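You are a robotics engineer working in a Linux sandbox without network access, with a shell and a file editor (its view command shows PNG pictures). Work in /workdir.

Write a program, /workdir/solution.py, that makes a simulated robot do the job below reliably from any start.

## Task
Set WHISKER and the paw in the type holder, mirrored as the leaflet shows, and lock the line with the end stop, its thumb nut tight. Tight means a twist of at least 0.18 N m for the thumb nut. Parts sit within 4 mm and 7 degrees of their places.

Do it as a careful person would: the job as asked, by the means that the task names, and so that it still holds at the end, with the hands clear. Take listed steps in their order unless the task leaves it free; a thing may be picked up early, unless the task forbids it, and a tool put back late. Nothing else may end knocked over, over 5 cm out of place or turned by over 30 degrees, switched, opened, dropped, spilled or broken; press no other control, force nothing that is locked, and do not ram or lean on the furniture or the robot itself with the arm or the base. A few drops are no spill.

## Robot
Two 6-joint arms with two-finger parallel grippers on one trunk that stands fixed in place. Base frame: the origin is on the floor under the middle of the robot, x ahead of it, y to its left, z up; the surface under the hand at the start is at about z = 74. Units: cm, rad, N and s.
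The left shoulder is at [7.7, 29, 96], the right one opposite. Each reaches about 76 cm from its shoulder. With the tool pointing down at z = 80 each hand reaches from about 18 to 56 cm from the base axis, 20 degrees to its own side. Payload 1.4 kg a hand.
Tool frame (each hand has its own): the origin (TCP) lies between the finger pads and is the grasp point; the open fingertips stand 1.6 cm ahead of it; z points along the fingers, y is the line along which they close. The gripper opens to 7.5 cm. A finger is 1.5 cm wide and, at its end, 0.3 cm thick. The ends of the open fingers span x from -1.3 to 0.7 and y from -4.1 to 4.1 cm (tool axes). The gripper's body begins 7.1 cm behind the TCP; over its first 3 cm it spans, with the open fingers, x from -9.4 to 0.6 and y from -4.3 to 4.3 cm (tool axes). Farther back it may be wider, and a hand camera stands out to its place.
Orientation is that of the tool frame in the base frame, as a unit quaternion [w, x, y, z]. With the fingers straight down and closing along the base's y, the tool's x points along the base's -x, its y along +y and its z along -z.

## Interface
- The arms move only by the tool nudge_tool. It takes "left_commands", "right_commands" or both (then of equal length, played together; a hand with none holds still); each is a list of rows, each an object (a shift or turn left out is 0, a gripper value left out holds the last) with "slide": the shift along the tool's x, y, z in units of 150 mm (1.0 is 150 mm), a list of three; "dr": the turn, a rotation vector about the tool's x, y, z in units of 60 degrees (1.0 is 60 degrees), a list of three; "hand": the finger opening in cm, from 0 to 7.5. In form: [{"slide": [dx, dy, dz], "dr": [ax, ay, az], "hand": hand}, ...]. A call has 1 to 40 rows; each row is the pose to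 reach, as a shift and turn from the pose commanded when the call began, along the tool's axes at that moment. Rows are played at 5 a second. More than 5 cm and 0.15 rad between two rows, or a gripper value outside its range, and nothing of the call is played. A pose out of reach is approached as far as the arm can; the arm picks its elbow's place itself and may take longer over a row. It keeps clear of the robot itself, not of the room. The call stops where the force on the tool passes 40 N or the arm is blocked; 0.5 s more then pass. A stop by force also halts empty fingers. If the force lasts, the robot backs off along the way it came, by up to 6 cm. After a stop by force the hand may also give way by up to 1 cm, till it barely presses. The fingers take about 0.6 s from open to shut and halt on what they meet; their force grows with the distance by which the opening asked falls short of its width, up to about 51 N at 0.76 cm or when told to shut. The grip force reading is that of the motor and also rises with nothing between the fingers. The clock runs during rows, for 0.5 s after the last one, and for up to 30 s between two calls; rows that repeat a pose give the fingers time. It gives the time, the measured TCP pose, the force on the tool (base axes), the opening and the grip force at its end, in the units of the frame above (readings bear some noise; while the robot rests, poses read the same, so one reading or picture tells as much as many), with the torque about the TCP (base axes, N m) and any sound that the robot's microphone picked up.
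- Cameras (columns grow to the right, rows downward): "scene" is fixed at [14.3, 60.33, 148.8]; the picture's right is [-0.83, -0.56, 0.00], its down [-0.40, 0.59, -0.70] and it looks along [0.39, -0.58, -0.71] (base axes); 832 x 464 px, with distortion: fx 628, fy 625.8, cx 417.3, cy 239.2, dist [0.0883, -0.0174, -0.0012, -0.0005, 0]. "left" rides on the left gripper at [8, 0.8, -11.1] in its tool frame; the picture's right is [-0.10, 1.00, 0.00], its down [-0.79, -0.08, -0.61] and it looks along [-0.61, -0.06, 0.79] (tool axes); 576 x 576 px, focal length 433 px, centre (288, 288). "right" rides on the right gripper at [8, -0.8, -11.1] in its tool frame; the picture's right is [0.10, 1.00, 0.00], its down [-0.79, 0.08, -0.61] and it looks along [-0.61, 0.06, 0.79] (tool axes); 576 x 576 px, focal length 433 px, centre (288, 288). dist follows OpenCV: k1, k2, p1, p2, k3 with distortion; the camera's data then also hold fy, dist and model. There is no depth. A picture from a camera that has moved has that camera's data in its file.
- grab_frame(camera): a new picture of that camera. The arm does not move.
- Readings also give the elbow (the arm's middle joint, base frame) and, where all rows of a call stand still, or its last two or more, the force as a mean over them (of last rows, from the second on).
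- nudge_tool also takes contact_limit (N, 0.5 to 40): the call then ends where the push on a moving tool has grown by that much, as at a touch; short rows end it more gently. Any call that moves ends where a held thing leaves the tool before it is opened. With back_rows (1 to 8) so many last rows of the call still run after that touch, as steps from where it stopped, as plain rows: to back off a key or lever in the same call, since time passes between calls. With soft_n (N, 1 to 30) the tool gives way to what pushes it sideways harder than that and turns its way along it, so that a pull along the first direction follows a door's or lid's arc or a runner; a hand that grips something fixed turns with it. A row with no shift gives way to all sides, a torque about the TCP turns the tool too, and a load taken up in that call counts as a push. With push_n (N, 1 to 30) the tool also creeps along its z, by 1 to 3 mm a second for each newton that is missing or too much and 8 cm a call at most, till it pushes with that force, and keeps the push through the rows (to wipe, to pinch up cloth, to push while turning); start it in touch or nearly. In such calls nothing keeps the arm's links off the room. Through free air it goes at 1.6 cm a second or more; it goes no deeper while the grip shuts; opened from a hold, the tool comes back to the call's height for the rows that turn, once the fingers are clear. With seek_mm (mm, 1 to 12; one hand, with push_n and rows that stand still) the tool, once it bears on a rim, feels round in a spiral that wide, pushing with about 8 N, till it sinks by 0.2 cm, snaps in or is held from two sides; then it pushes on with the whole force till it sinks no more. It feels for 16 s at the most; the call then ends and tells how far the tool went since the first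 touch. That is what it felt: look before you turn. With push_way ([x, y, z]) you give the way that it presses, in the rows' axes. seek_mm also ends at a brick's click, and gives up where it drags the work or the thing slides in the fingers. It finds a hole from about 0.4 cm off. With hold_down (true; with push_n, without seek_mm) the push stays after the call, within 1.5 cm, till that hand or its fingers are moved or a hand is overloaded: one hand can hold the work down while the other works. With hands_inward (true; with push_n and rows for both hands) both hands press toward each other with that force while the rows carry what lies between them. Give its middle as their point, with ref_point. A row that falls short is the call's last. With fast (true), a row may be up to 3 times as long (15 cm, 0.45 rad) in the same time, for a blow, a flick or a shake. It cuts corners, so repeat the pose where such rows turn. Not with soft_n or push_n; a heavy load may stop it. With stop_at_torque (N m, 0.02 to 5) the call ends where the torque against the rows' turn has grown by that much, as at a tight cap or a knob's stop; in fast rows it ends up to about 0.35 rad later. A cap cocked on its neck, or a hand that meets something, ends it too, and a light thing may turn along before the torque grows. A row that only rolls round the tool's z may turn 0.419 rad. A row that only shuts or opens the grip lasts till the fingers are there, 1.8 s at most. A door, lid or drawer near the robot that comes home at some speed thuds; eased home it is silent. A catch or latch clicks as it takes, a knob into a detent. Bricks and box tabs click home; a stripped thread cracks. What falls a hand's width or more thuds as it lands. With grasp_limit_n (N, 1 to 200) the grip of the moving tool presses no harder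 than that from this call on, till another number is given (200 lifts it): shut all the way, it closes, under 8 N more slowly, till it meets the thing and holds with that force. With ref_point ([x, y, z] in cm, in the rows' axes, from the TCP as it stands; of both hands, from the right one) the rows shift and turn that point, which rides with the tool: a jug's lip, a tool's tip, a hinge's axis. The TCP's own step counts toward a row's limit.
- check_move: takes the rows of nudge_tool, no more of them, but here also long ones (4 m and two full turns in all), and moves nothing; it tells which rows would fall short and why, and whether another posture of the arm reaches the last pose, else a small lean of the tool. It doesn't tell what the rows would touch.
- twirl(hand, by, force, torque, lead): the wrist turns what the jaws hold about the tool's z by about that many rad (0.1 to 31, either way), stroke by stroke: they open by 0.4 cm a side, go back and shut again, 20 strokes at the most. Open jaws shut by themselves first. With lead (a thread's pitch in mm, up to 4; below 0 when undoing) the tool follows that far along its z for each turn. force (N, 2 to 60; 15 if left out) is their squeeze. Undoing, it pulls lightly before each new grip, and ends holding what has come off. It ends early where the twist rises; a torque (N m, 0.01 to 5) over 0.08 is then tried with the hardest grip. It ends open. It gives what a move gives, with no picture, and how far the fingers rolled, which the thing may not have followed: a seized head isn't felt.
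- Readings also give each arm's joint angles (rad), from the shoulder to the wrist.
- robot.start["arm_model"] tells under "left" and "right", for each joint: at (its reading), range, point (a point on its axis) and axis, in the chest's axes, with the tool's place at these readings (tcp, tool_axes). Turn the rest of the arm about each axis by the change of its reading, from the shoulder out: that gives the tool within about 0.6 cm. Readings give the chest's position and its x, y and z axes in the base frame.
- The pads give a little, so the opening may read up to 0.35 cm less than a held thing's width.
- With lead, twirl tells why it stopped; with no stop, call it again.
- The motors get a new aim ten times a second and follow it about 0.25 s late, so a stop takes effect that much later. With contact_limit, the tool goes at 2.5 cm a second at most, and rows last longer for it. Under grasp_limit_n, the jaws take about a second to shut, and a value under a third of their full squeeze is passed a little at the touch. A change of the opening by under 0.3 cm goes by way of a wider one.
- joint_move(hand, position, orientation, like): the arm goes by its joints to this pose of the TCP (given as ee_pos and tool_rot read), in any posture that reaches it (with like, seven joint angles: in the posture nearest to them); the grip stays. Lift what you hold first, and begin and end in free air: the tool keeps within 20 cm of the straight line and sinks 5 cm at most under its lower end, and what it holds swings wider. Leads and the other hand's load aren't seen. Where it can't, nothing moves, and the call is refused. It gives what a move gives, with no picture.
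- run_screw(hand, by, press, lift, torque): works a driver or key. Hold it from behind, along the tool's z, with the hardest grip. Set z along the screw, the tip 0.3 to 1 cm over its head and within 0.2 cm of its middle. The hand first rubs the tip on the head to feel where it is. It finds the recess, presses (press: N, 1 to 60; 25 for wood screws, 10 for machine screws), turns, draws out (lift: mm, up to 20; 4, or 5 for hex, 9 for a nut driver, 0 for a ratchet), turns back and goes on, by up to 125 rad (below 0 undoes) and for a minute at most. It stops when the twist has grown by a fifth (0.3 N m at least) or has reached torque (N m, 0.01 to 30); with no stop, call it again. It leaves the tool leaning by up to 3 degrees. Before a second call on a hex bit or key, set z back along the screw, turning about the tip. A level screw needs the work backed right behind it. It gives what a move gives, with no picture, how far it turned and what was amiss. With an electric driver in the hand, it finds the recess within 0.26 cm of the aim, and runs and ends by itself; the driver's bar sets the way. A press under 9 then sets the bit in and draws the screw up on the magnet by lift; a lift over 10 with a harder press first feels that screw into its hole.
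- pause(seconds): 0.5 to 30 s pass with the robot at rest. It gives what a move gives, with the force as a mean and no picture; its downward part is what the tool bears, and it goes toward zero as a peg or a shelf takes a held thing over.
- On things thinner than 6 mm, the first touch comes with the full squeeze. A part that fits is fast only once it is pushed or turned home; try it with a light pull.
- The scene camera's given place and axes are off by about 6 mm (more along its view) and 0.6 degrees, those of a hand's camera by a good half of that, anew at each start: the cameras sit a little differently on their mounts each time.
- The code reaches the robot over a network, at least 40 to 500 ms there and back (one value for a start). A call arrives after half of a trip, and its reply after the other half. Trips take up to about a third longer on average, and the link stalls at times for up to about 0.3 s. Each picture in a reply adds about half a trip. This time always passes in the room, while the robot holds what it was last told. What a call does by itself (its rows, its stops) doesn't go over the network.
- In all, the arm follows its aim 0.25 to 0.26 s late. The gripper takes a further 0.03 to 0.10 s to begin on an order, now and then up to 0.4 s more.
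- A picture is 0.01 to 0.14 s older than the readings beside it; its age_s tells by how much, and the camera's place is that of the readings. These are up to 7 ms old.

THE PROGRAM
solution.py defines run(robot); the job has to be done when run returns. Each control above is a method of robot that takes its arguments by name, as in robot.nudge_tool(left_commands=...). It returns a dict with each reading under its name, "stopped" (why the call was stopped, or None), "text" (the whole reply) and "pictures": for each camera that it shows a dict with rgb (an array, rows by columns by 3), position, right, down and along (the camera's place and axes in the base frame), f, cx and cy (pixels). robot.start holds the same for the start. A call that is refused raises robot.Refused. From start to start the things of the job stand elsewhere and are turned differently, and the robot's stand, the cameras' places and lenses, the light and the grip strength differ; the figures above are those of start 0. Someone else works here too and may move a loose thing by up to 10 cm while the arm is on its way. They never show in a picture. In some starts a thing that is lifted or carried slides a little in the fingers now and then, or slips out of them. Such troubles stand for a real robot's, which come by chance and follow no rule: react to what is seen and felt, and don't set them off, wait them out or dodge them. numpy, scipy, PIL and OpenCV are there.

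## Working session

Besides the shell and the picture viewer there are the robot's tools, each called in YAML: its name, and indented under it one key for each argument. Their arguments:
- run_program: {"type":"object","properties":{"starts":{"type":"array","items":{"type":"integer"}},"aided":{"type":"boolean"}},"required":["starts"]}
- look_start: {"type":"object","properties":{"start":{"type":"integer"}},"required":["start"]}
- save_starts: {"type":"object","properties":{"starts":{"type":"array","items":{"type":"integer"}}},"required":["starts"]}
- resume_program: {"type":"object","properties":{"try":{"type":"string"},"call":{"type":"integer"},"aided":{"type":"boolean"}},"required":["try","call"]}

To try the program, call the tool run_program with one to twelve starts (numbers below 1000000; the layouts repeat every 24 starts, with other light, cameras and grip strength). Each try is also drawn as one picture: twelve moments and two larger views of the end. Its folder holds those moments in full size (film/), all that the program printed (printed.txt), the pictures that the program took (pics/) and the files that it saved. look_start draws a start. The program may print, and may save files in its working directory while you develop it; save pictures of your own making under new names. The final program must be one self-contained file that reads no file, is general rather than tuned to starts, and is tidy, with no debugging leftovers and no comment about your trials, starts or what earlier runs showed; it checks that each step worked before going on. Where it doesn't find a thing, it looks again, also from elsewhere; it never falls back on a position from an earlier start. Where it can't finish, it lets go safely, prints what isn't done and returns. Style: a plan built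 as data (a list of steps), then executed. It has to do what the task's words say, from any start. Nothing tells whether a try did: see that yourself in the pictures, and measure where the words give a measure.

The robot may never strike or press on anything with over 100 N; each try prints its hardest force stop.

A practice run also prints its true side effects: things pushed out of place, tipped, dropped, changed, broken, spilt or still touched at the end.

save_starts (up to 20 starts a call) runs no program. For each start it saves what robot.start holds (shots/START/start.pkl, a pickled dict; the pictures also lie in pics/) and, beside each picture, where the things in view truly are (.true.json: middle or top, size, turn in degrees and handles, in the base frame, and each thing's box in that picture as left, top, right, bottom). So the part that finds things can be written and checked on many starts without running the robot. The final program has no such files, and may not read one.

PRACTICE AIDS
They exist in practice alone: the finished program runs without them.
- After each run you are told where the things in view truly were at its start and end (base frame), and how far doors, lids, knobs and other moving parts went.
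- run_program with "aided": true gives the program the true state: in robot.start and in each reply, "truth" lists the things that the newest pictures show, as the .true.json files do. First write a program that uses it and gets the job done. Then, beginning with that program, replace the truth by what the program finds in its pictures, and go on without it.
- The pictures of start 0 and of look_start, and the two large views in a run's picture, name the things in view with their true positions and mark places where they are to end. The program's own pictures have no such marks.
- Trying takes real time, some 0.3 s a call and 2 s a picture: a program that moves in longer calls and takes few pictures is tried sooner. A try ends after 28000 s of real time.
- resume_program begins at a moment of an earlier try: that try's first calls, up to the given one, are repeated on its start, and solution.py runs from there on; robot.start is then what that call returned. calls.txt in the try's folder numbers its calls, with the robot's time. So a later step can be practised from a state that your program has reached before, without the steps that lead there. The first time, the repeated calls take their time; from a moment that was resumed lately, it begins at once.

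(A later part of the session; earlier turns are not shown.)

run_program:
  starts: [48,59]
  aided: true

```text
start 48: the program ran to its end; ended at 1099 s after 519 calls; force stops 0; side effects: none; picture: runs/038_start48/film.png
truly, at the start (base frame, cm): type holder middle [52.4, 11.4, 76.0], turned -118.0 degrees; brass w type middle [38.2, 17.8, 75.1], turned 130.0 degrees; brass h type middle [58.1, -6.3, 75.1], turned -51.0 degrees; brass i type middle [42.0, 2.5, 75.1], turned 142.0 degrees; brass s type middle [55.1, -2.3, 75.1], turned -60.0 degrees; brass k type middle [43.8, 31.7, 75.1], turned 6.0 degrees; brass e type middle [34.2, -5.9, 75.1], turned -112.0 degrees; brass r type middle [39.7, 25.1, 75.1], turned -81.0 degrees; brass paw type middle [45.1, -4.0, 75.1], turned -176.0 degrees; end stop middle [33.7, 0.1, 74.7], turned -111.0 degrees; thumb nut middle [49.7, -8.7, 74.8], turned 34.0 degrees; collar middle [35.3, -22.8, 74.8], turned 110.0 degrees; purse middle [43.1, -22.8, 74.9], turned -86.0 degrees; key case middle [50.4, -22.8, 74.9], turned -95.0 degrees; order box right front ear middle [38.0, -37.7, 74.1], turned to -0.0 degrees (shut 90.0, open 0.0); order box inner wall middle [49.8, -31.9, 74.1], turned to -0.0 degrees (shut 90.0, open 0.0)
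truly, at the end (base frame, cm): type holder middle [52.4, 11.4, 76.0], turned -118.0 degrees; brass w type middle [47.1, 21.3, 75.1], turned -29.0 degrees; brass h type middle [58.1, -6.3, 75.1], turned -51.0 degrees; brass i type middle [38.3, -7.5, 75.1], turned -116.0 degrees; brass s type middle [62.8, 11.2, 74.7], turned 44.0 degrees; brass k type middle [43.8, 31.7, 75.1], turned 6.0 degrees; brass e type middle [34.5, -5.8, 75.1], turned -111.0 degrees; brass r type middle [39.7, 25.1, 75.1], turned -81.0 degrees; brass paw type middle [45.1, -4.0, 75.1], turned -176.0 degrees; end stop middle [33.7, 0.1, 74.7], turned -111.0 degrees; thumb nut middle [36.1, 5.9, 74.8], turned -46.0 degrees; type leaflet middle [79.8, 4.2, 87.3], turned -89.0 degrees; dome nut middle [59.8, 38.5, 75.1], turned -90.0 degrees; order box right front ear middle [38.0, -37.7, 74.1], turned to -0.0 degrees (shut 90.0, open 0.0); steel pommel middle [52.3, 38.5, 74.6], turned -90.0 degrees; order box right side middle [38.0, -48.9, 74.1], turned to 0.0 degrees (shut 90.0, open 0.0)
truly, parts that move: order box right front ear turns from 90 (shut) to 0 (open) degrees: -0 at the start, -0 to -0 on the way, -0 at the end; order box inner wall turns from 90 (shut) to 0 (open) degrees: -0 at the start, -0 to -0 on the way, -0 at the end; order box right side turns from 90 (shut) to 0 (open) degrees: 0 at the start, 0 to 0 on the way, 0 at the end; order box right back ear turns from 90 (shut) to 0 (open) degrees: 0 at the start, 0 to 0 on the way, 0 at the end; order box front wall turns from 90 (shut) to 0 (open) degrees: -0 at the start, -0 to -0 on the way, -0 at the end; order box wall top turns from 90 (shut) to 0 (open) degrees: -0 at the start, -0 to -0 on the way, -0 at the end
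134 the I isn't where it was; 195 the I isn't where it was; 335 the S isn't where it was; 358 the S isn't where it was; 381 the S isn't where it was; 404 the S isn't where it was; 427 the S isn't where it was; 450 the S isn't where it was; 473 the S isn't where it was; 496 the S isn't where it was; 519 the S isn't where it was; done [('thumb nut', 90, 73.8, True, 0), ('end stop', 0, 74.0, True, 0), ('I', 90, 74.0, True, 0), ('W', 90, 74.0, True, 0), ('S', 90, 74.0, False, 90)]

start 59: the program ran to its end; ended at 1890 s after 771 calls; force stops 0; side effects: none; picture: runs/038_start59/film.png
truly, at the start (base frame, cm): type holder middle [49.7, 9.4, 76.0], turned 119.0 degrees; brass w type middle [40.8, -3.4, 75.1], turned 91.0 degrees; brass h type middle [47.6, -8.0, 75.1], turned -174.0 degrees; brass i type middle [44.9, -4.1, 75.1], turned 48.0 degrees; brass s type middle [36.4, -1.8, 75.1], turned -6.0 degrees; brass k type middle [35.6, -11.8, 75.1], turned 113.0 degrees; brass e type middle [34.0, -5.5, 75.1], turned 73.0 degrees; brass r type middle [28.0, 20.7, 75.1], turned 81.0 degrees; brass paw type middle [35.0, 8.9, 75.1], turned -95.0 degrees; end stop middle [36.4, 16.7, 74.7], turned -99.0 degrees; thumb nut middle [30.3, 30.9, 74.8], turned -51.0 degrees; collar middle [30.3, -27.8, 74.8], turned 110.0 degrees; purse middle [38.1, -27.8, 74.9], turned -86.0 degrees; key case middle [45.4, -27.8, 74.9], turned -95.0 degrees; black leather ring middle [39.8, 34.0, 74.6], turned -90.0 degrees; black leather ring middle [32.3, 40.5, 74.6], turned -90.0 degrees
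truly, at the end (base frame, cm): type holder middle [49.7, 9.4, 76.0], turned 119.0 degrees; brass w type middle [49.4, -16.3, 75.1], turned -169.0 degrees; brass h type middle [47.6, -8.0, 75.1], turned -174.0 degrees; brass i type middle [37.5, 13.0, 75.1], turned -40.0 degrees; brass s type middle [41.3, -12.9, 75.1], turned 114.0 degrees; brass k type middle [36.1, -15.4, 75.1], turned 29.0 degrees; brass e type middle [34.9, -5.1, 75.1], turned 76.0 degrees; brass r type middle [28.0, 20.7, 75.1], turned 81.0 degrees; brass paw type middle [30.0, 13.9, 75.1], turned -48.0 degrees; end stop middle [43.3, 2.7, 74.7], turned 60.0 degrees; thumb nut middle [28.6, -14.7, 74.8], turned 74.0 degrees; purse middle [38.1, -27.8, 74.9], turned -86.0 degrees; collar middle [30.3, -27.8, 74.8], turned 110.0 degrees; key case middle [45.4, -27.8, 74.9], turned -95.0 degrees; tape measure middle [52.4, -28.0, 74.8], turned -120.0 degrees; order box inner wall middle [44.8, -36.9, 74.1], turned to -0.0 degrees (shut 90.0, open 0.0)
truly, parts that move: order box right front ear turns from 90 (shut) to 0 (open) degrees: -0 at the start, -0 to -0 on the way, -0 at the end; order box right side turns from 90 (shut) to 0 (open) degrees: 0 at the start, 0 to 0 on the way, 0 at the end; order box front wall turns from 90 (shut) to 0 (open) degrees: -0 at the start, -0 to -0 on the way, -0 at the end; order box inner wall turns from 90 (shut) to 0 (open) degrees: -0 at the start, -0 to -0 on the way, -0 at the end; order box wall top turns from 90 (shut) to 0 (open) degrees: -0 at the start, -0 to -0 on the way, -0 at the end
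87 the left arm fell short of a pose; 112 the left arm fell short of a pose; 368 the S isn't where it was; 393 the S isn't where it was; 532 the K isn't where it was; 557 the K isn't where it was; 582 the K isn't where it was; 608 the K isn't where it was; 631 the K isn't where it was; 656 the K isn't where it was; 681 the K isn't where it was; 719 the hand doesn't come to rest at the K; done [('thumb nut', 90, 73.4, True, 0), ('end stop', 180, 74.0, True, 180), ('I', 122, 75.2, True, 0), ('W', 90, 74.0, True, 0), ('S', 122, 75.2, True, 0), ('paw', 90, 74.0, True, 0), ('K', 90, 75.2, True, 0)]
```

```bash
cd /workdir && cat src/e_find.py src/f_bench.py
```

```text
# ---------------------------------------------------------------------------------- finding things

BENCH = (18.0, 86.0, -40.0, 60.0)


def grid(area, step):
    return np.arange(area[0], area[1], step), np.arange(area[2], area[3], step)


def around(radius):
    """Level shifts of up to this length along x and y."""
    return box(*[np.arange(-radius, radius + 0.01, 0.12)] * 2, (0,))


def find_mat(views):
    """The red mat's least and greatest x and y."""
    xs, ys = grid(BENCH, 0.25)
    votes = np.zeros((len(ys), len(xs)))
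    for view in views:
        rgb, valid = view.plan(shift(z=TABLE), xs, ys)
        r, g, b = np.moveaxis(np.log(rgb + 5), 2, 0)
        red = (r - g > 0.17) & (g - b < 0.75 * (r - g) - 0.02)
        distance = np.hypot(np.hypot(xs[None] - view.pose[0, 3], ys[:, None] - view.pose[1, 3]), 20)
        votes += np.where(red, 1, -1) * valid / distance ** 4
    labels, count = ndimage.label(ndimage.binary_opening(votes > 0, iterations=4))
    if count == 0:
        raise Setback("the mat wasn't found")
    mat = labels == np.bincount(labels[labels > 0]).argmax()
    along, across = mat.sum(0), mat.sum(1)
    return np.r_[xs[along > 0.3 * along.max()][[0, -1]], ys[across > 0.3 * across.max()][[0, -1]]]


def guess_holder(view, area):
    """The pose, up to a half turn, of the grey patch that is most like the holder."""
    step = 0.4
    xs, ys = grid(np.add(area, [-12, 12, -12, 12]), step)
    rgb, valid = view.plan(shift(z=TABLE + 1.6), xs, ys)
    r, g, b = np.moveaxis(rgb, 2, 0)
    light = r + g + b + 30
    colour = np.maximum(r - b, 1.3 * np.abs(r - g)) / light
    grey = (np.clip(np.minimum((0.1 - colour) / 0.03, (light - 200) / 50), -1, 1) * valid).astype(np.float32)
    x, y = np.meshgrid(*[np.arange(-32, 33) * step] * 2)
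    best = (-1, None)
    for yaw in np.arange(0, 180, 3) * DEG:
        out = np.maximum(np.abs(x * np.cos(yaw) + y * np.sin(yaw)) - 9.7,
                         np.abs(y * np.cos(yaw) - x * np.sin(yaw)) - 3.4)
        inside, rim = out < 0, (out > 0.3) & (out < 1.8)
        kernel = (inside / inside.sum() - rim / rim.sum()).astype(np.float32)
        _, score, _, (i, j) = cv2.minMaxLoc(cv2.filter2D(grey, -1, kernel)[30:-30, 30:-30])
        if score > best[0]:
            best = score, flat(xs[i + 30], ys[j + 30], yaw)
    return best[1]


def lengthwise(view, poses, shape, others, slides):
    """For each of these like poses, shifted along its x by each of the slides (in steps of 0.05 cm): how well
    the holder's ends and the print on its label show there."""
    xs, eye = np.arange(-260, 261) / 20, view.pose[:3, 3]
    scores = np.zeros((len(poses), len(slides)))
    for y, z in STRIPS:
        strip = box(xs, y + np.array([-0.18, -0.06, 0.06, 0.18]), (z,))
        clear = ~shape.hides(strip.clip(-7, 7), carry(inverse(poses[0]), eye))
        for other, place in others:
            clear &= ~other.hides(carry(inverse(place) @ poses[0], strip), carry(inverse(place), eye))
        pixels = np.array([view.pixels(carry(pose, strip)) for pose in poses])
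        valid = (view.shows(pixels) & clear).reshape(len(poses), -1, 4).all(2)
        valid = ndimage.binary_erosion(valid, np.ones((1, 9)))
        r, g, b = np.moveaxis(view.sample(view.tone, pixels).reshape(len(poses), -1, 4, 3).mean(2), 2, 0)
        greyer = ndimage.gaussian_filter1d(b - r, 1.2, order=1) * valid
        for side in (1, -1):
            step = np.maximum(-side * greyer[:, 260 + 193 * side + slides], 0)
            scores += step / (step + 0.04)
        if (y, z) == STRIPS[0]:
            ink = (ndimage.grey_closing(g, (1, 14)) - g) * valid * (np.abs(xs - 2.5) < 7)
            prints = np.array([np.roll(np.pad(PRINT, 80), slide) for slide in slides])
            ink, prints = (v - ndimage.gaussian_filter1d(v, 25) for v in (ink, prints))
            norms = np.outer(np.linalg.norm(ink * valid, axis=1) + 0.1, np.linalg.norm(prints, axis=1))
            scores += 5 * (ink * valid) @ prints.T / norms
    return scores


def fit_holder(view, guess, shape=HOLDER, others=(), doubt=1.0):
    """Fit the holder, or the shape that it has with the parts in it, from a guess with this much doubt (1: rough).
    others: shapes that hide it, with their poses. Its long edges tell all but where it lies along them and,
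    seen from the side, how far it is; its ends and its label tell the rest."""
    spread = np.array([1e-3, 0.5, 0.6, 0.04, 0.04, 0.03]) * doubt
    fit = view.fit(shape.along_x(), guess, spread, others, reach=round(10 + 14 * doubt))
    if fit.cov is None:
        return fit
    cov = np.linalg.inv(np.linalg.inv(fit.cov) + np.diag(spread ** -2))
    tries = np.random.default_rng(0).normal(size=(40, 6)) * np.linspace(0, 2, 40)[:, None]
    poses = [fit.pose @ shift(*shape.middle) @ from_vector(v) @ shift(*-shape.middle)
             for v in tries @ np.linalg.cholesky(cov).T]
    slides = np.arange(-round(50 * doubt), round(50 * doubt) + 1)
    scores = lengthwise(view, poses, shape, others, slides) - 0.01 * np.sum(tries ** 2, 1)[:, None]
    best, slide = np.unravel_index(scores.argmax(), scores.shape)
    fit = view.fit(shape, poses[best] @ shift(slides[slide] / 20), [0.04, 0.1, 0.1, 0.01, 0.01, 0.01], others, reach=2)
    if fit.cov is not None:
        fit.marks, fit.cov = scores.max(), np.linalg.inv(np.linalg.inv(fit.cov) + np.diag([150, 0, 0, 0, 0, 0]))
    fit.margin = scores.max() - scores[:, np.abs(slides - slides[slide]) > 4].max() #D
    fit.pick = best, slides[slide] #D
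    return fit


def is_brass(rgb):
    r, g, b = np.moveaxis(np.log(rgb + 5), -1, 0)
    return (g - b > 0.52) & (r - g > -0.05) & (r - g < 0.85)


def is_black(rgb):
    r, g, b = np.moveaxis(np.log(rgb + 5), -1, 0)
    return (g - b < 0.35) & (((np.abs(r - g) < 0.15) & (np.abs(g - b) < 0.14) & (g < np.log(125))) | (g < np.log(36)))


def patches(view, area, colour, height):
    """The spots on the bench where the picture has a patch of this colour, for things of that height."""
    xs, ys = grid(area, 0.15)
    rgb, valid = view.plan(shift(z=TABLE + height / 2), xs, ys)
    nearest = ndimage.distance_transform_edt(~valid, return_distances=False, return_indices=True)
    ground = cv2.medianBlur(np.uint8(rgb[tuple(nearest)]), 51)
    odd = np.abs(np.log((rgb + 10) / (ground + 10.0))).max(2) > 0.22
    mask = ndimage.binary_closing(colour(rgb) & odd & valid, iterations=2).astype(np.float32)
    mass = cv2.GaussianBlur(mask, (0, 0), 6)
    peaks = (mass == ndimage.maximum_filter(mass, 13)) & (mass > 0.16)
    spots = [np.array([xs[i], ys[j], TABLE]) for j, i in zip(*np.nonzero(peaks))]
    return [spot for spot in spots if np.linalg.norm(view.pose[:3, 3] - spot) < 48]


def glyph_template(part, yaw=0.0):
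    """The relief and the extent of the face on a grid of 29 x 29 points, 0.1 cm apart."""
    x, y = np.meshgrid(*[np.arange(-14, 15, dtype=np.float32) / 10] * 2)
    u, v = np.float32([x * np.cos(yaw) + y * np.sin(yaw), y * np.cos(yaw) - x * np.sin(yaw)])
    relief = cv2.remap(part.glyph, 200 + 100 * u, 200 + 100 * v, cv2.INTER_LINEAR)
    return relief.ravel(), ((np.abs(u) < part.size[0] / 2) & (np.abs(v) < DEPTH / 2)).ravel()


def correlate(pictures, reliefs, faces):
    """The correlation of each picture with each relief within its face."""
    count = faces.sum(1)
    reliefs = (reliefs - ((reliefs * faces).sum(1) / count)[:, None]) * faces
    spread = np.maximum(pictures ** 2 @ faces.T - (pictures @ faces.T) ** 2 / count, 0) + 15 ** 2 * count
    return pictures @ reliefs.T / np.sqrt(spread * (reliefs ** 2).sum(1))


def read_glyph(view, spot, types):
    """The three types whose faces are most like what stands near this spot, each with a rough pose."""
    steps = np.arange(-26, 27) / 10
    rgb, _ = view.plan(shift(*spot) @ shift(z=RELIEF), steps, steps)
    windows = np.lib.stride_tricks.sliding_window_view(rgb[..., 1], (29, 29)).reshape(-1, 29 * 29)
    yaws, found = np.arange(36) * 10 * DEG, []
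    for part in types:
        scores = correlate(windows, *map(np.float32, zip(*[glyph_template(part, yaw) for yaw in yaws])))
        j, i, k = np.unravel_index(scores.argmax(), (25, 25, 36))
        found.append((scores.max(), part, shift(*spot) @ flat((i - 12) / 10, (j - 12) / 10, yaws[k], 0)))
    return [entry[1:] for entry in sorted(found, key=lambda entry: -entry[0])[:3] if entry[0] > 0.5]


def likeness(view, part, pose):
    """How well the top of the part shows there, from 0 to 1."""
    if part.glyph is not None:
        steps = np.arange(-14, 15) / 10
        rgb, valid = view.plan(pose @ shift(z=RELIEF), steps, steps)
        relief, face = glyph_template(part)
        face = face & valid.ravel()
        if face.sum() < 40:
            return 0.0
        return float(correlate(rgb[..., 1].reshape(1, -1), relief[None], np.float32(face[None]))[0, 0])

    def colours(*circle):
        return view.sample(view.rgb, view.pixels(carry(pose, ring(*circle))))

    if part.alike == 0:
        top, hole = colours(0.8, part.size[2]), colours(0.1, part.size[2])
        dark = np.clip((0.9 - hole[:, 1].mean() / (top[:, 1].mean() + 1)) / 0.35, 0, 1)
        return float((top[:, 1] > 1.25 * top[:, 2] + 10).mean() * dark)
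    black = is_black(colours(0.65, part.size[2], 0.8)).mean() * (1 - is_black(colours(3.0, 0.7)).mean())
    return float(black * semblance(view, part, pose))


def semblance(view, part, pose, others=()):
    """How well the sides of a part in any pose show there, from 0 to 1: with its face or hole, or else plain."""
    eye = view.pose[:3, 3]
    toward = carry(inverse(pose), eye) - part.shape.middle
    scores, weights = [0.5], [1.0]
    for normal, points, bright in part.sides:
        points, facing = carry(pose, points), normal @ toward / np.linalg.norm(toward)
        clear = view.shows(view.pixels(points))
        for other, place in others:
            clear &= ~other.hides(carry(inverse(place), points), carry(inverse(place), eye))
        if facing > 0.2 and clear.sum() > 20:
            tone, bright = view.sample(view.tone, view.pixels(points[clear]))[:, 1], bright[clear]
            match = np.mean((tone - tone.mean()) * bright) / ((tone.std() + 0.005) * (bright.std() + 1e-6))
            scores.append(np.clip(match / 0.7, 0, 1) if bright.std() > 0.1 else np.exp(-(tone.std() / 0.3) ** 2))
            weights.append(facing * clear.sum())
    return np.average(scores, weights=weights)


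def fit_part(view, part, guess, others=(), rise=0.25, known=False):
    """Fit a part that rests on something from a rough guess. Unless it is known to be that part,
    its support includes its likeness."""
    up = guess[2, :3] ** 2
    turns = np.maximum(0.06 * up, 0.01 if up.max() > 0.995 else 0.08) * [1, 1, 1 if part.alike else 1e-3]
    fit = view.fit(part.shape, guess, np.r_[0.2 + (rise - 0.2) * up, turns], others, reach=7)
    if fit.support > 0 and not known:
        fit.support *= max(likeness(view, part, fit.pose), 0) ** 0.5
    return fit


def rough_poses(view, spot, parts):
    """How those of the parts that may stand near this spot would stand there, as (part, pose)."""
    found = read_glyph(view, spot, [part for part in parts if part.glyph is not None])
    for part in parts:
        if part.glyph is None:
            yaws = np.arange(0, 360, 7.5) * DEG if part.alike else [0]
            pose = view.scan(part.shape, [shift(*spot) @ turn(z=yaw) for yaw in yaws], around(1.3))
            found += [(part, pose @ turn(z=yaw)) for yaw in (0, np.pi)[:1 + part.alike]]
    return found


def colour_of(part):
    return is_black if part.name == "end stop" else is_brass


def find_parts(view, area, parts):
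    """Every sight of a part that stands upright on the bench, as (part, fit)."""
    sights = []
    for colour, height in ((is_brass, 2.0), (is_black, 1.4)):
        rivals = [part for part in parts.values() if colour_of(part) is colour]
        for spot in patches(view, area, colour, height):
            fits = [(part, fit_part(view, part, pose)) for part, pose in rough_poses(view, spot, rivals)]
            sights.append(max(fits, key=lambda sight: sight[1].support))
    return [(part, fit) for part, fit in sights if fit.support > 0.58 and fit.shown > 0.8]


def fit_fallen(views, part, middle, others):
    """Fit a part that lies anyhow near this point in several pictures: first its outline, flat on a side or
    else leaning, then which of its sides is which."""
    area, height = np.repeat(middle[:2], 2) + [-7, 7, -7, 7], middle[2] - TABLE
    found = [[spot + [0, 0, height] for spot in patches(view, area, colour_of(part), 2 * height)] for view in views]
    for radius in (3.0, 1.5):
        spots = [min((spot for spot in own if np.linalg.norm(spot - middle) < radius),
                     key=lambda spot: np.linalg.norm(spot - middle), default=middle) for own in found]
        middle = np.median(spots, 0)
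    centred, slides = shift(*-part.shape.middle), around(1.2)

    def slid(rotation):
        return [view.slide(part.shape, shift(*spot) @ rotation @ centred, slides) for view, spot in zip(views, spots)]

    def fitted(rotation):
        fits = [fit_part(view, part, pose, others, 0.5, known=True) for view, (_, pose) in zip(views, slid(rotation))]
        for view, fit in zip(views, fits):
            fit.support *= semblance(view, part, fit.pose, others) ** 0.5
        weights = np.array([(fit.support > 0) * fit.shown + 1e-3 for fit in fits])
        supports = np.array([fit.support for fit in fits])
        middles = [carry(fit.pose, part.shape.middle) for fit in fits]
        pose = fits[np.argmax(supports * weights)].pose.copy()
        pose[:3, 3] = np.average(middles, 0, weights * supports ** 2 + 1e-6) - pose[:3, :3] @ part.shape.middle
        return Fit(settled(pose), np.average(supports, weights=weights), weights.sum())

    level = [turn(z=yaw * DEG) @ side for yaw in np.arange(0, 180, 6) for side in (turn(), turn(x=np.pi / 2), turn(y=np.pi / 2))]
    leaning = [turn(*vector) for vector in Rotation.random(1500, 0).as_rotvec()]
    best = Fit(shift(*middle))
    for rotations, count in ((level, 1), (leaning, 2)):
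        outlines = sorted(rotations, key=lambda rotation: -sum(score for score, _ in slid(rotation)))[:count]
        fits = [fitted(outline @ side) for outline in outlines for side in CUBE]
        fits.sort(key=lambda fit: -fit.support); print('   fallen',[('%.2f'%f.support,round(lean_of(f.pose)/DEG)) for f in fits[:5]]) #D
        fit = max(fits, key=lambda fit: fit.support)
        best = fit if fit.support > best.support + 0.03 else best
        if best.support > 0.75:
            break
    return best


# ---------------------------------------------------------------------------------- the bench

LEAFLET_GAP, LEAFLET_LEAN = 5.0, 25 * DEG
HOVER, TRUNK_GAP = 6.0, 23.0


class Bench:
    """What is known of the work place, and the moves and looks that keep it up to date."""

    def __init__(self, robot):
        self.calibration = Calibration()
        self.arms = [Arm(robot, hand, self.calibration) for hand in HANDS]
< truncated lines 288-317 >
....from_holder(carry(pose, part.shape.middle)) < 1

    def loose(self, but=None):
        return [(part.shape, part.pose) for part in self.missing if part.pose is not None and part is not but]

    def before_leaflet(self, points):
        """How far these points stay in front of the leaflet that leans back behind the mat."""
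        foot = (58.0 if self.mat is None else self.mat[1]) + LEAFLET_GAP
        return np.min(foot + (points[:, 2] - TABLE) * np.tan(LEAFLET_LEAN) - points[:, 0])

    def room(self, pose, opening, things):
        """The least distance of the hand in this pose from the things, the bench and the leaflet."""
        fingers = carry(pose, np.vstack(both_fingers(FINGER_POINTS, opening)))
        body = carry(pose, BODY_POINTS)
        least = min(self.before_leaflet(fingers), self.before_leaflet(body) - 1, body[:, 2].min() - TABLE - 0.3,
                    2 * (fingers[:, 2].min() - TABLE))
        for points, margin in ((fingers, 0), (body, 0.8)):
            points = points[points[:, 2] < TABLE + STUD_TOP + 1.5]
            for shape, place in things if len(points) else ():
                if apart(place, pose) < 22:
                    least = min(least, shape.distance(carry(inverse(place), points)) - margin)
        return least

    def overhang(self, pose):
        """How far the hand in this pose hangs low over what lies to the sides of the mat."""
        body = carry(pose, BODY_POINTS)
        ys = body[body[:, 2] < TABLE + 3, 1]
        return np.max([self.mat[2] - 4 - ys, ys - self.mat[3] - 4], initial=0)

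    def travel(self, arm, pose, opening=None):
        """Bring the hand to this pose over all that stands on the bench, with the other one out of the way."""
        if self.active is not arm:
            self.park(self.arms[1 - self.arms.index(arm)])
            self.active = arm
        self.fly(arm, pose, opening)

    def fly(self, arm, pose, opening=None):
        floor = min(pose[2, 3], TABLE + HOVER + 2.8)
        if arm.pose[2, 3] < floor - 1.5 and apart(arm.pose, pose) > 2:
            arm.move(arm.above(floor - arm.pose[2, 3]))
        path = arm.line(arm.reach(pose))
        for i, q in enumerate(path[:-1]):
            tool = self.calibration.tool(arm.hand, q - arm.droop)
            points = carry(tool, np.vstack([BODY_POINTS, *both_fingers(FINGER_LINE, OPEN)]))
            back = max(0, 1.5 - self.before_leaflet(points))
            up = max(0, floor - tool[2, 3], floor - 3 - points[:, 2].min())
            safer = arm.solve(shift(-back, 0, up) @ tool, 0.02)
            path[i] = q if safer is None else safer + arm.droop
        if not arm.play(path, opening):
            raise Setback(f"the {arm.hand} arm was stopped on its way")

    def park(self, arm):
        pose = shift(22, 40 * arm.side, 98) @ pointing(0.5 * arm.side, 0)
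        if apart(arm.pose, pose) > 4:
            self.fly(arm, pose)

    def outlook(self, arm, point, distance, heading=None, tilts=(0, 15, 30, 42)):
        """A pose from which the arm's camera has this point well in view, or None."""
        if heading is None:
            heading = arm.bearing(point)
        for farther, tilt in itertools.product((0, 6, 12, 20), tilts):
            spot = carry(arm.eye, np.array([0, -0.34, 0.94]) * (distance + farther))
            pose = shift(*point) @ pointing(heading, tilt * DEG) @ shift(*-spot)
            clear = pose[0, 3] > TRUNK_GAP and pose[2, 3] > TABLE + HOVER + 2 and self.room(pose, OPEN, []) > 2
            if clear and arm.solve(pose, 0.15) is not None:
                return pose
        return None

    def gaze(self, arm, *wishes):
        pose = self.outlook(arm, *wishes)
        if pose is None:
            return None
        self.travel(arm, pose)
        return arm.look()

    def views_of(self, point):
        """Near pictures of a point from the front and from as far round it as the arms get."""
        arms, views = sorted(self.arms, key=lambda arm: np.hypot(*(point - arm.shoulder)[:2])), []
        for headings in ([2.3, 2.0, 1.7, 1.4, 1.1, 0.8], [0], [-2.3, -2.0, -1.7, -1.4, -1.1, -0.8]):
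            for heading, arm in itertools.product(headings, arms):
                view = self.gaze(arm, point, 20, heading, (25, 12, 38))
                if view is not None:
                    views.append(view)
                    break
        return views

    def nearest_arm(self, point):
        return min(self.arms, key=lambda arm: np.hypot(*(point - arm.shoulder)[:2]))

    def lookouts(self, near):
        """Points all over the work place, the nearest to this one first."""
        x0, x1, y0, y1 = self.area
        points = box(np.linspace(x0 + 7, x1 - 7, 3), np.linspace(y0 + 9, y1 - 9, 3), (TABLE,))
        return sorted(points, key=lambda point: np.linalg.norm(point - near))

    def from_holder(self, point):
        """How far a point on the bench is from the holder's plate; below 0 under it."""
        return np.max(np.abs(carry(inverse(self.holder), point)[:2]) - HOLDER.corners.max(0)[:2])

    def off_mat(self, point):
        return max(0, *(self.mat[::2] - point[:2]), *(point[:2] - self.mat[1::2]))

    def spot_holder(self, view, others=()):
        """The holder's fit in this picture, wherever it lies, or None. The calibration learns from it."""
        fit = fit_holder(view, self.holder, self.landmark, others)
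        if fit.merit < 0.75:
            guess = guess_holder(view, self.area)
            if abs(wrap(yaw_of(guess) - yaw_of(self.holder))) > np.pi / 2:
                guess = guess @ turn(z=np.pi)
            rivals = [fit_holder(view, pose, self.landmark, others) for pose in (fit.pose, guess)]
            fit = max([fit] + [rival for rival in rivals if rival.shown > 0.25], key=lambda fit: fit.merit)
        seen = inverse(view.pose) @ fit.pose
        x, y = fit.pose[:2, 3]
        likely = self.area[0] < x < self.area[1] and self.area[2] < y < self.area[3] and (
            fit.merit > 0.66 or apart(fit.pose, self.holder) < 3)
        if not (fit.sure and likely and self.calibration.see_holder(view, fit)):
            print('   no holder %.2f %.2f %.2f'%(fit.support,fit.marks,fit.shown)) #D
            return None
        view.arm.aim_view(view)
        fit.pose = view.pose @ seen
        return fit

    def find_holder(self, arm=None, x=0.0, swing=0.0):
        """Look for the holder: where it was (at this x on it, from this side), then from other sides, then all over."""
        middle = carry(self.holder, HOLDER.middle + [x, 0, 0])
        arm = arm or self.nearest_arm(middle)
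        looks = [(middle, 25, side) for side in (swing, 0.7, -0.7)] + [(point, 34, 0) for point in self.lookouts(middle)]
        for point, distance, side in looks:
            self.last_view = self.gaze(arm, point, distance, arm.bearing(point) + side)
            fit = self.last_view and self.spot_holder(self.last_view)
            if fit is not None:
                self.take_stock([self.last_view])
                return fit
        raise Setback("the holder wasn't found")

    def measure(self, view, holder, part, guesses, known=True):
        """The best fit of a part on the holder from these guesses, which are poses in the holder's frame."""
        others = HOLDER
        for other, pose in self.fitted.items():
            others = others if other is part else others.joined(other.shape, pose)
        spread = [0.15, 0.06, 0.1, 0.02, 0.02, 0.02 if part.alike else 1e-4]
        fits = [view.fit(part.shape, holder.pose @ guess, spread, [(others, holder.pose)], reach=5) for guess in guesses]
        for fit in fits if part.glyph is not None or not known else ():
            fit.support *= max(likeness(view, part, fit.pose), 0) ** 0.5
        return max(fits, key=lambda fit: fit.support)

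    def in_place(self, parts, height=0.0):
        """Look at the holder; gives those of the parts that stand in their places, at this height."""
        found = []
        for swing in (0, 0.8, -0.8):
            rest = [part for part in parts if part not in found]
            if not rest:
                break
            holder = self.find_holder(x=0.6 * np.mean([part.place[0, 3] for part in rest]), swing=swing)
            for part in rest:
                place = shift(z=height) @ part.place
                fit = self.measure(self.last_view, holder, part, [shift(x) @ place for x in (0, -0.3, -0.6)])
                off = offset(inverse(holder.pose) @ fit.pose, place)
                print('  END',part.name,'%.2f'%fit.support,off[:3],off[3:]/DEG) #D
                if fit.support > 0.4 and np.abs(off[:3]).max() < 0.38 and np.abs(off[3:]).max() < 7 * DEG:
                    found.append(part)
        return found

    def get_to_know(self):
        """Look the bench over, find the mat and the holder, and calibrate both arms on the holder."""
        views = []
        for arm, y in zip(self.arms[::-1], (-6, 28)):
            own = [self.gaze(arm, (x, y, TABLE), 36, 0) for x in (32, 48, 63)]
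            arm.find_fingers(own)
            views += own
        mat = find_mat(views)
        sights = [(view, fit_holder(view, guess_holder(view, mat))) for view in views]
        view, fit = max(sights, key=lambda sight: sight[1].merit * min(sight[1].shown, 0.7))
        if not fit.sure:
            raise Setback("the holder wasn't found")
        self.mat = mat
        self.calibration.loosen_holder(10, 1, fit.pose)
        sights = [(view, self.spot_holder(view))]
        for arm in self.arms:
            for heading, distance, *tilts in ((-60, 25), (0, 30), (0, 24, (33,)), (60, 25)):
                middle = carry(self.holder, HOLDER.middle)
                view = self.gaze(arm, middle, distance, arm.bearing(middle) + heading * DEG, *tilts)
                if view is not None:
                    sights.append((view, self.spot_holder(view)))
                    views.append(view)
        vote = 0
        for view, fit in sights:
            if fit is not None:
                vote += fit.merit - fit_holder(view, fit.pose @ turn(z=np.pi), doubt=0.3).merit
        if vote < 0:
            self.calibration.state[-1] += np.pi
        for view in views:
            view.arm.aim_view(view)
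        self.mat = find_mat(views)
        self.take_stock(views)
        print('vote',round(vote,2),'mat',self.mat,'missing',[n for n,p in self.parts.items() if p.pose is None]) #D

    def take_stock(self, views):
        """Note each missing part where these pictures show it best. Gives where they show upright parts."""
        best, spots = {part: -1 for part in self.missing if part.pose is None}, []
        for view in views if best else ():
            for part, fit in find_parts(view, self.area, self.parts):
                merit = fit.support - 0.01 * np.linalg.norm(fit.pose[:3, 3] - view.pose[:3, 3])
                if self.from_holder(fit.pose[:3, 3]) > 0:
                    spots.append(fit.pose)
                    if merit > best.get(part, 1):
                        best[part], part.pose = merit, levelled(fit.pose)
        return spots

    def strays(self, view, part, upright):
        """The spots where this picture has something of the part's colour that is none of the upright parts."""
        known = upright + [pose for _, pose in self.loose()]
        view = copy.copy(view)
        view.free = view.free.copy()
        for other, place in self.fitted.items():
            view.cover(carry(self.holder @ place, other.shape.corners), 6)
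        spots = [spot for spot in patches(view, self.area, colour_of(part), 2.0) if self.from_holder(spot) > 0.5]
        spots += [spot for spot in patches(view, self.area, colour_of(part), 5.0) if self.from_holder(spot) < 1]
        return [spot for spot in spots if self.before_leaflet(spot[None]) > 0
                and all(apart(shift(*spot), pose) > 1.3 for pose in known)]

    def study(self, part, spot):
        """Look at what lies at this spot from several sides. If it is the part, note how it lies."""
        near = self.from_holder(spot)
        middle = spot + [0, 0, 2.5 if near < 0 else 1]
        views = self.views_of(middle)
        fit = fit_fallen(views, part, middle, [(self.landmark, self.holder)] * bool(near < 4)) if views else Fit(None)
        print('  study',part.name,spot,len(views),'%.2f'%fit.support,'' if fit.pose is None else ('lean %.0f'%(lean_of(fit.pose)/DEG),carry(fit.pose,part.shape.middle))) #D
        if fit.support > 0.62 and fit.shown > 0.7:
            part.pose = fit.pose

    def search_holder(self, part):
        """Look whether a missing part stands in the holder's channel, on its stud or elsewhere on it."""
        holder = self.find_holder()
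        view, guesses = self.last_view, [shift(z=z) @ part.place for z in (0, THREAD)]
        if part.pose is None:
            for spot in box(np.arange(-8, 9, 2.0), (-2, 0, 2), (PLATE, RAIL_TOP)):
                guesses += [inverse(holder.pose) @ pose for _, pose in rough_poses(view, carry(holder.pose, spot), [part])]
            fit = self.measure(view, holder, part, guesses, known=False)
            print('  on holder',part.name,'%.2f'%fit.support,to_vector(inverse(holder.pose)@fit.pose)) #D
            if fit.support > 0.58 and self.from_holder(fit.pose[:3, 3]) < 0:
                part.pose = levelled(fit.pose, fit.pose[2, 3])

    def search(self, part):
        """Look for a missing part: first about where it was lost, then all over, then from other sides.
        One that was lost may have fallen over."""
        if part.pose is not None:
            return
        near = carry(self.holder, HOLDER.middle) if part.lost is None else part.lost
        rounds = [[(point, 28, swing)] for swing in (0, 0.9) for point in self.lookouts(near)]
        if part.lost is not None:
            rounds.insert(0, [(near + [x, 0, 0], 33, 0) for x in (-5, 7)])
            if self.from_holder(near) < 3:
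                self.search_holder(part)
        studied = []
        for count, looks in enumerate(rounds):
            strays = []
            for point, distance, swing in looks:
                arm = self.nearest_arm(point)
                view = part.pose is None and self.gaze(arm, point, distance, arm.bearing(point) + swing * arm.side)
                if view:
                    strays += self.strays(view, part, self.take_stock([view]))
            for spot in sorted(strays, key=lambda spot: np.linalg.norm(spot - near) + 3 * self.off_mat(spot)):
                likely = np.linalg.norm(spot - near) + 3 * self.off_mat(spot) < 22 + 2 * count
                if part.pose is None and part.lost is not None and likely and all(
                        np.linalg.norm(spot - other) > 2 for other in studied):
                    studied.append(spot)
                    self.study(part, spot)
        if part.pose is None:
            self.search_holder(part)
        if part.pose is None:
            raise Setback(f"the {part.name} wasn't found")
```

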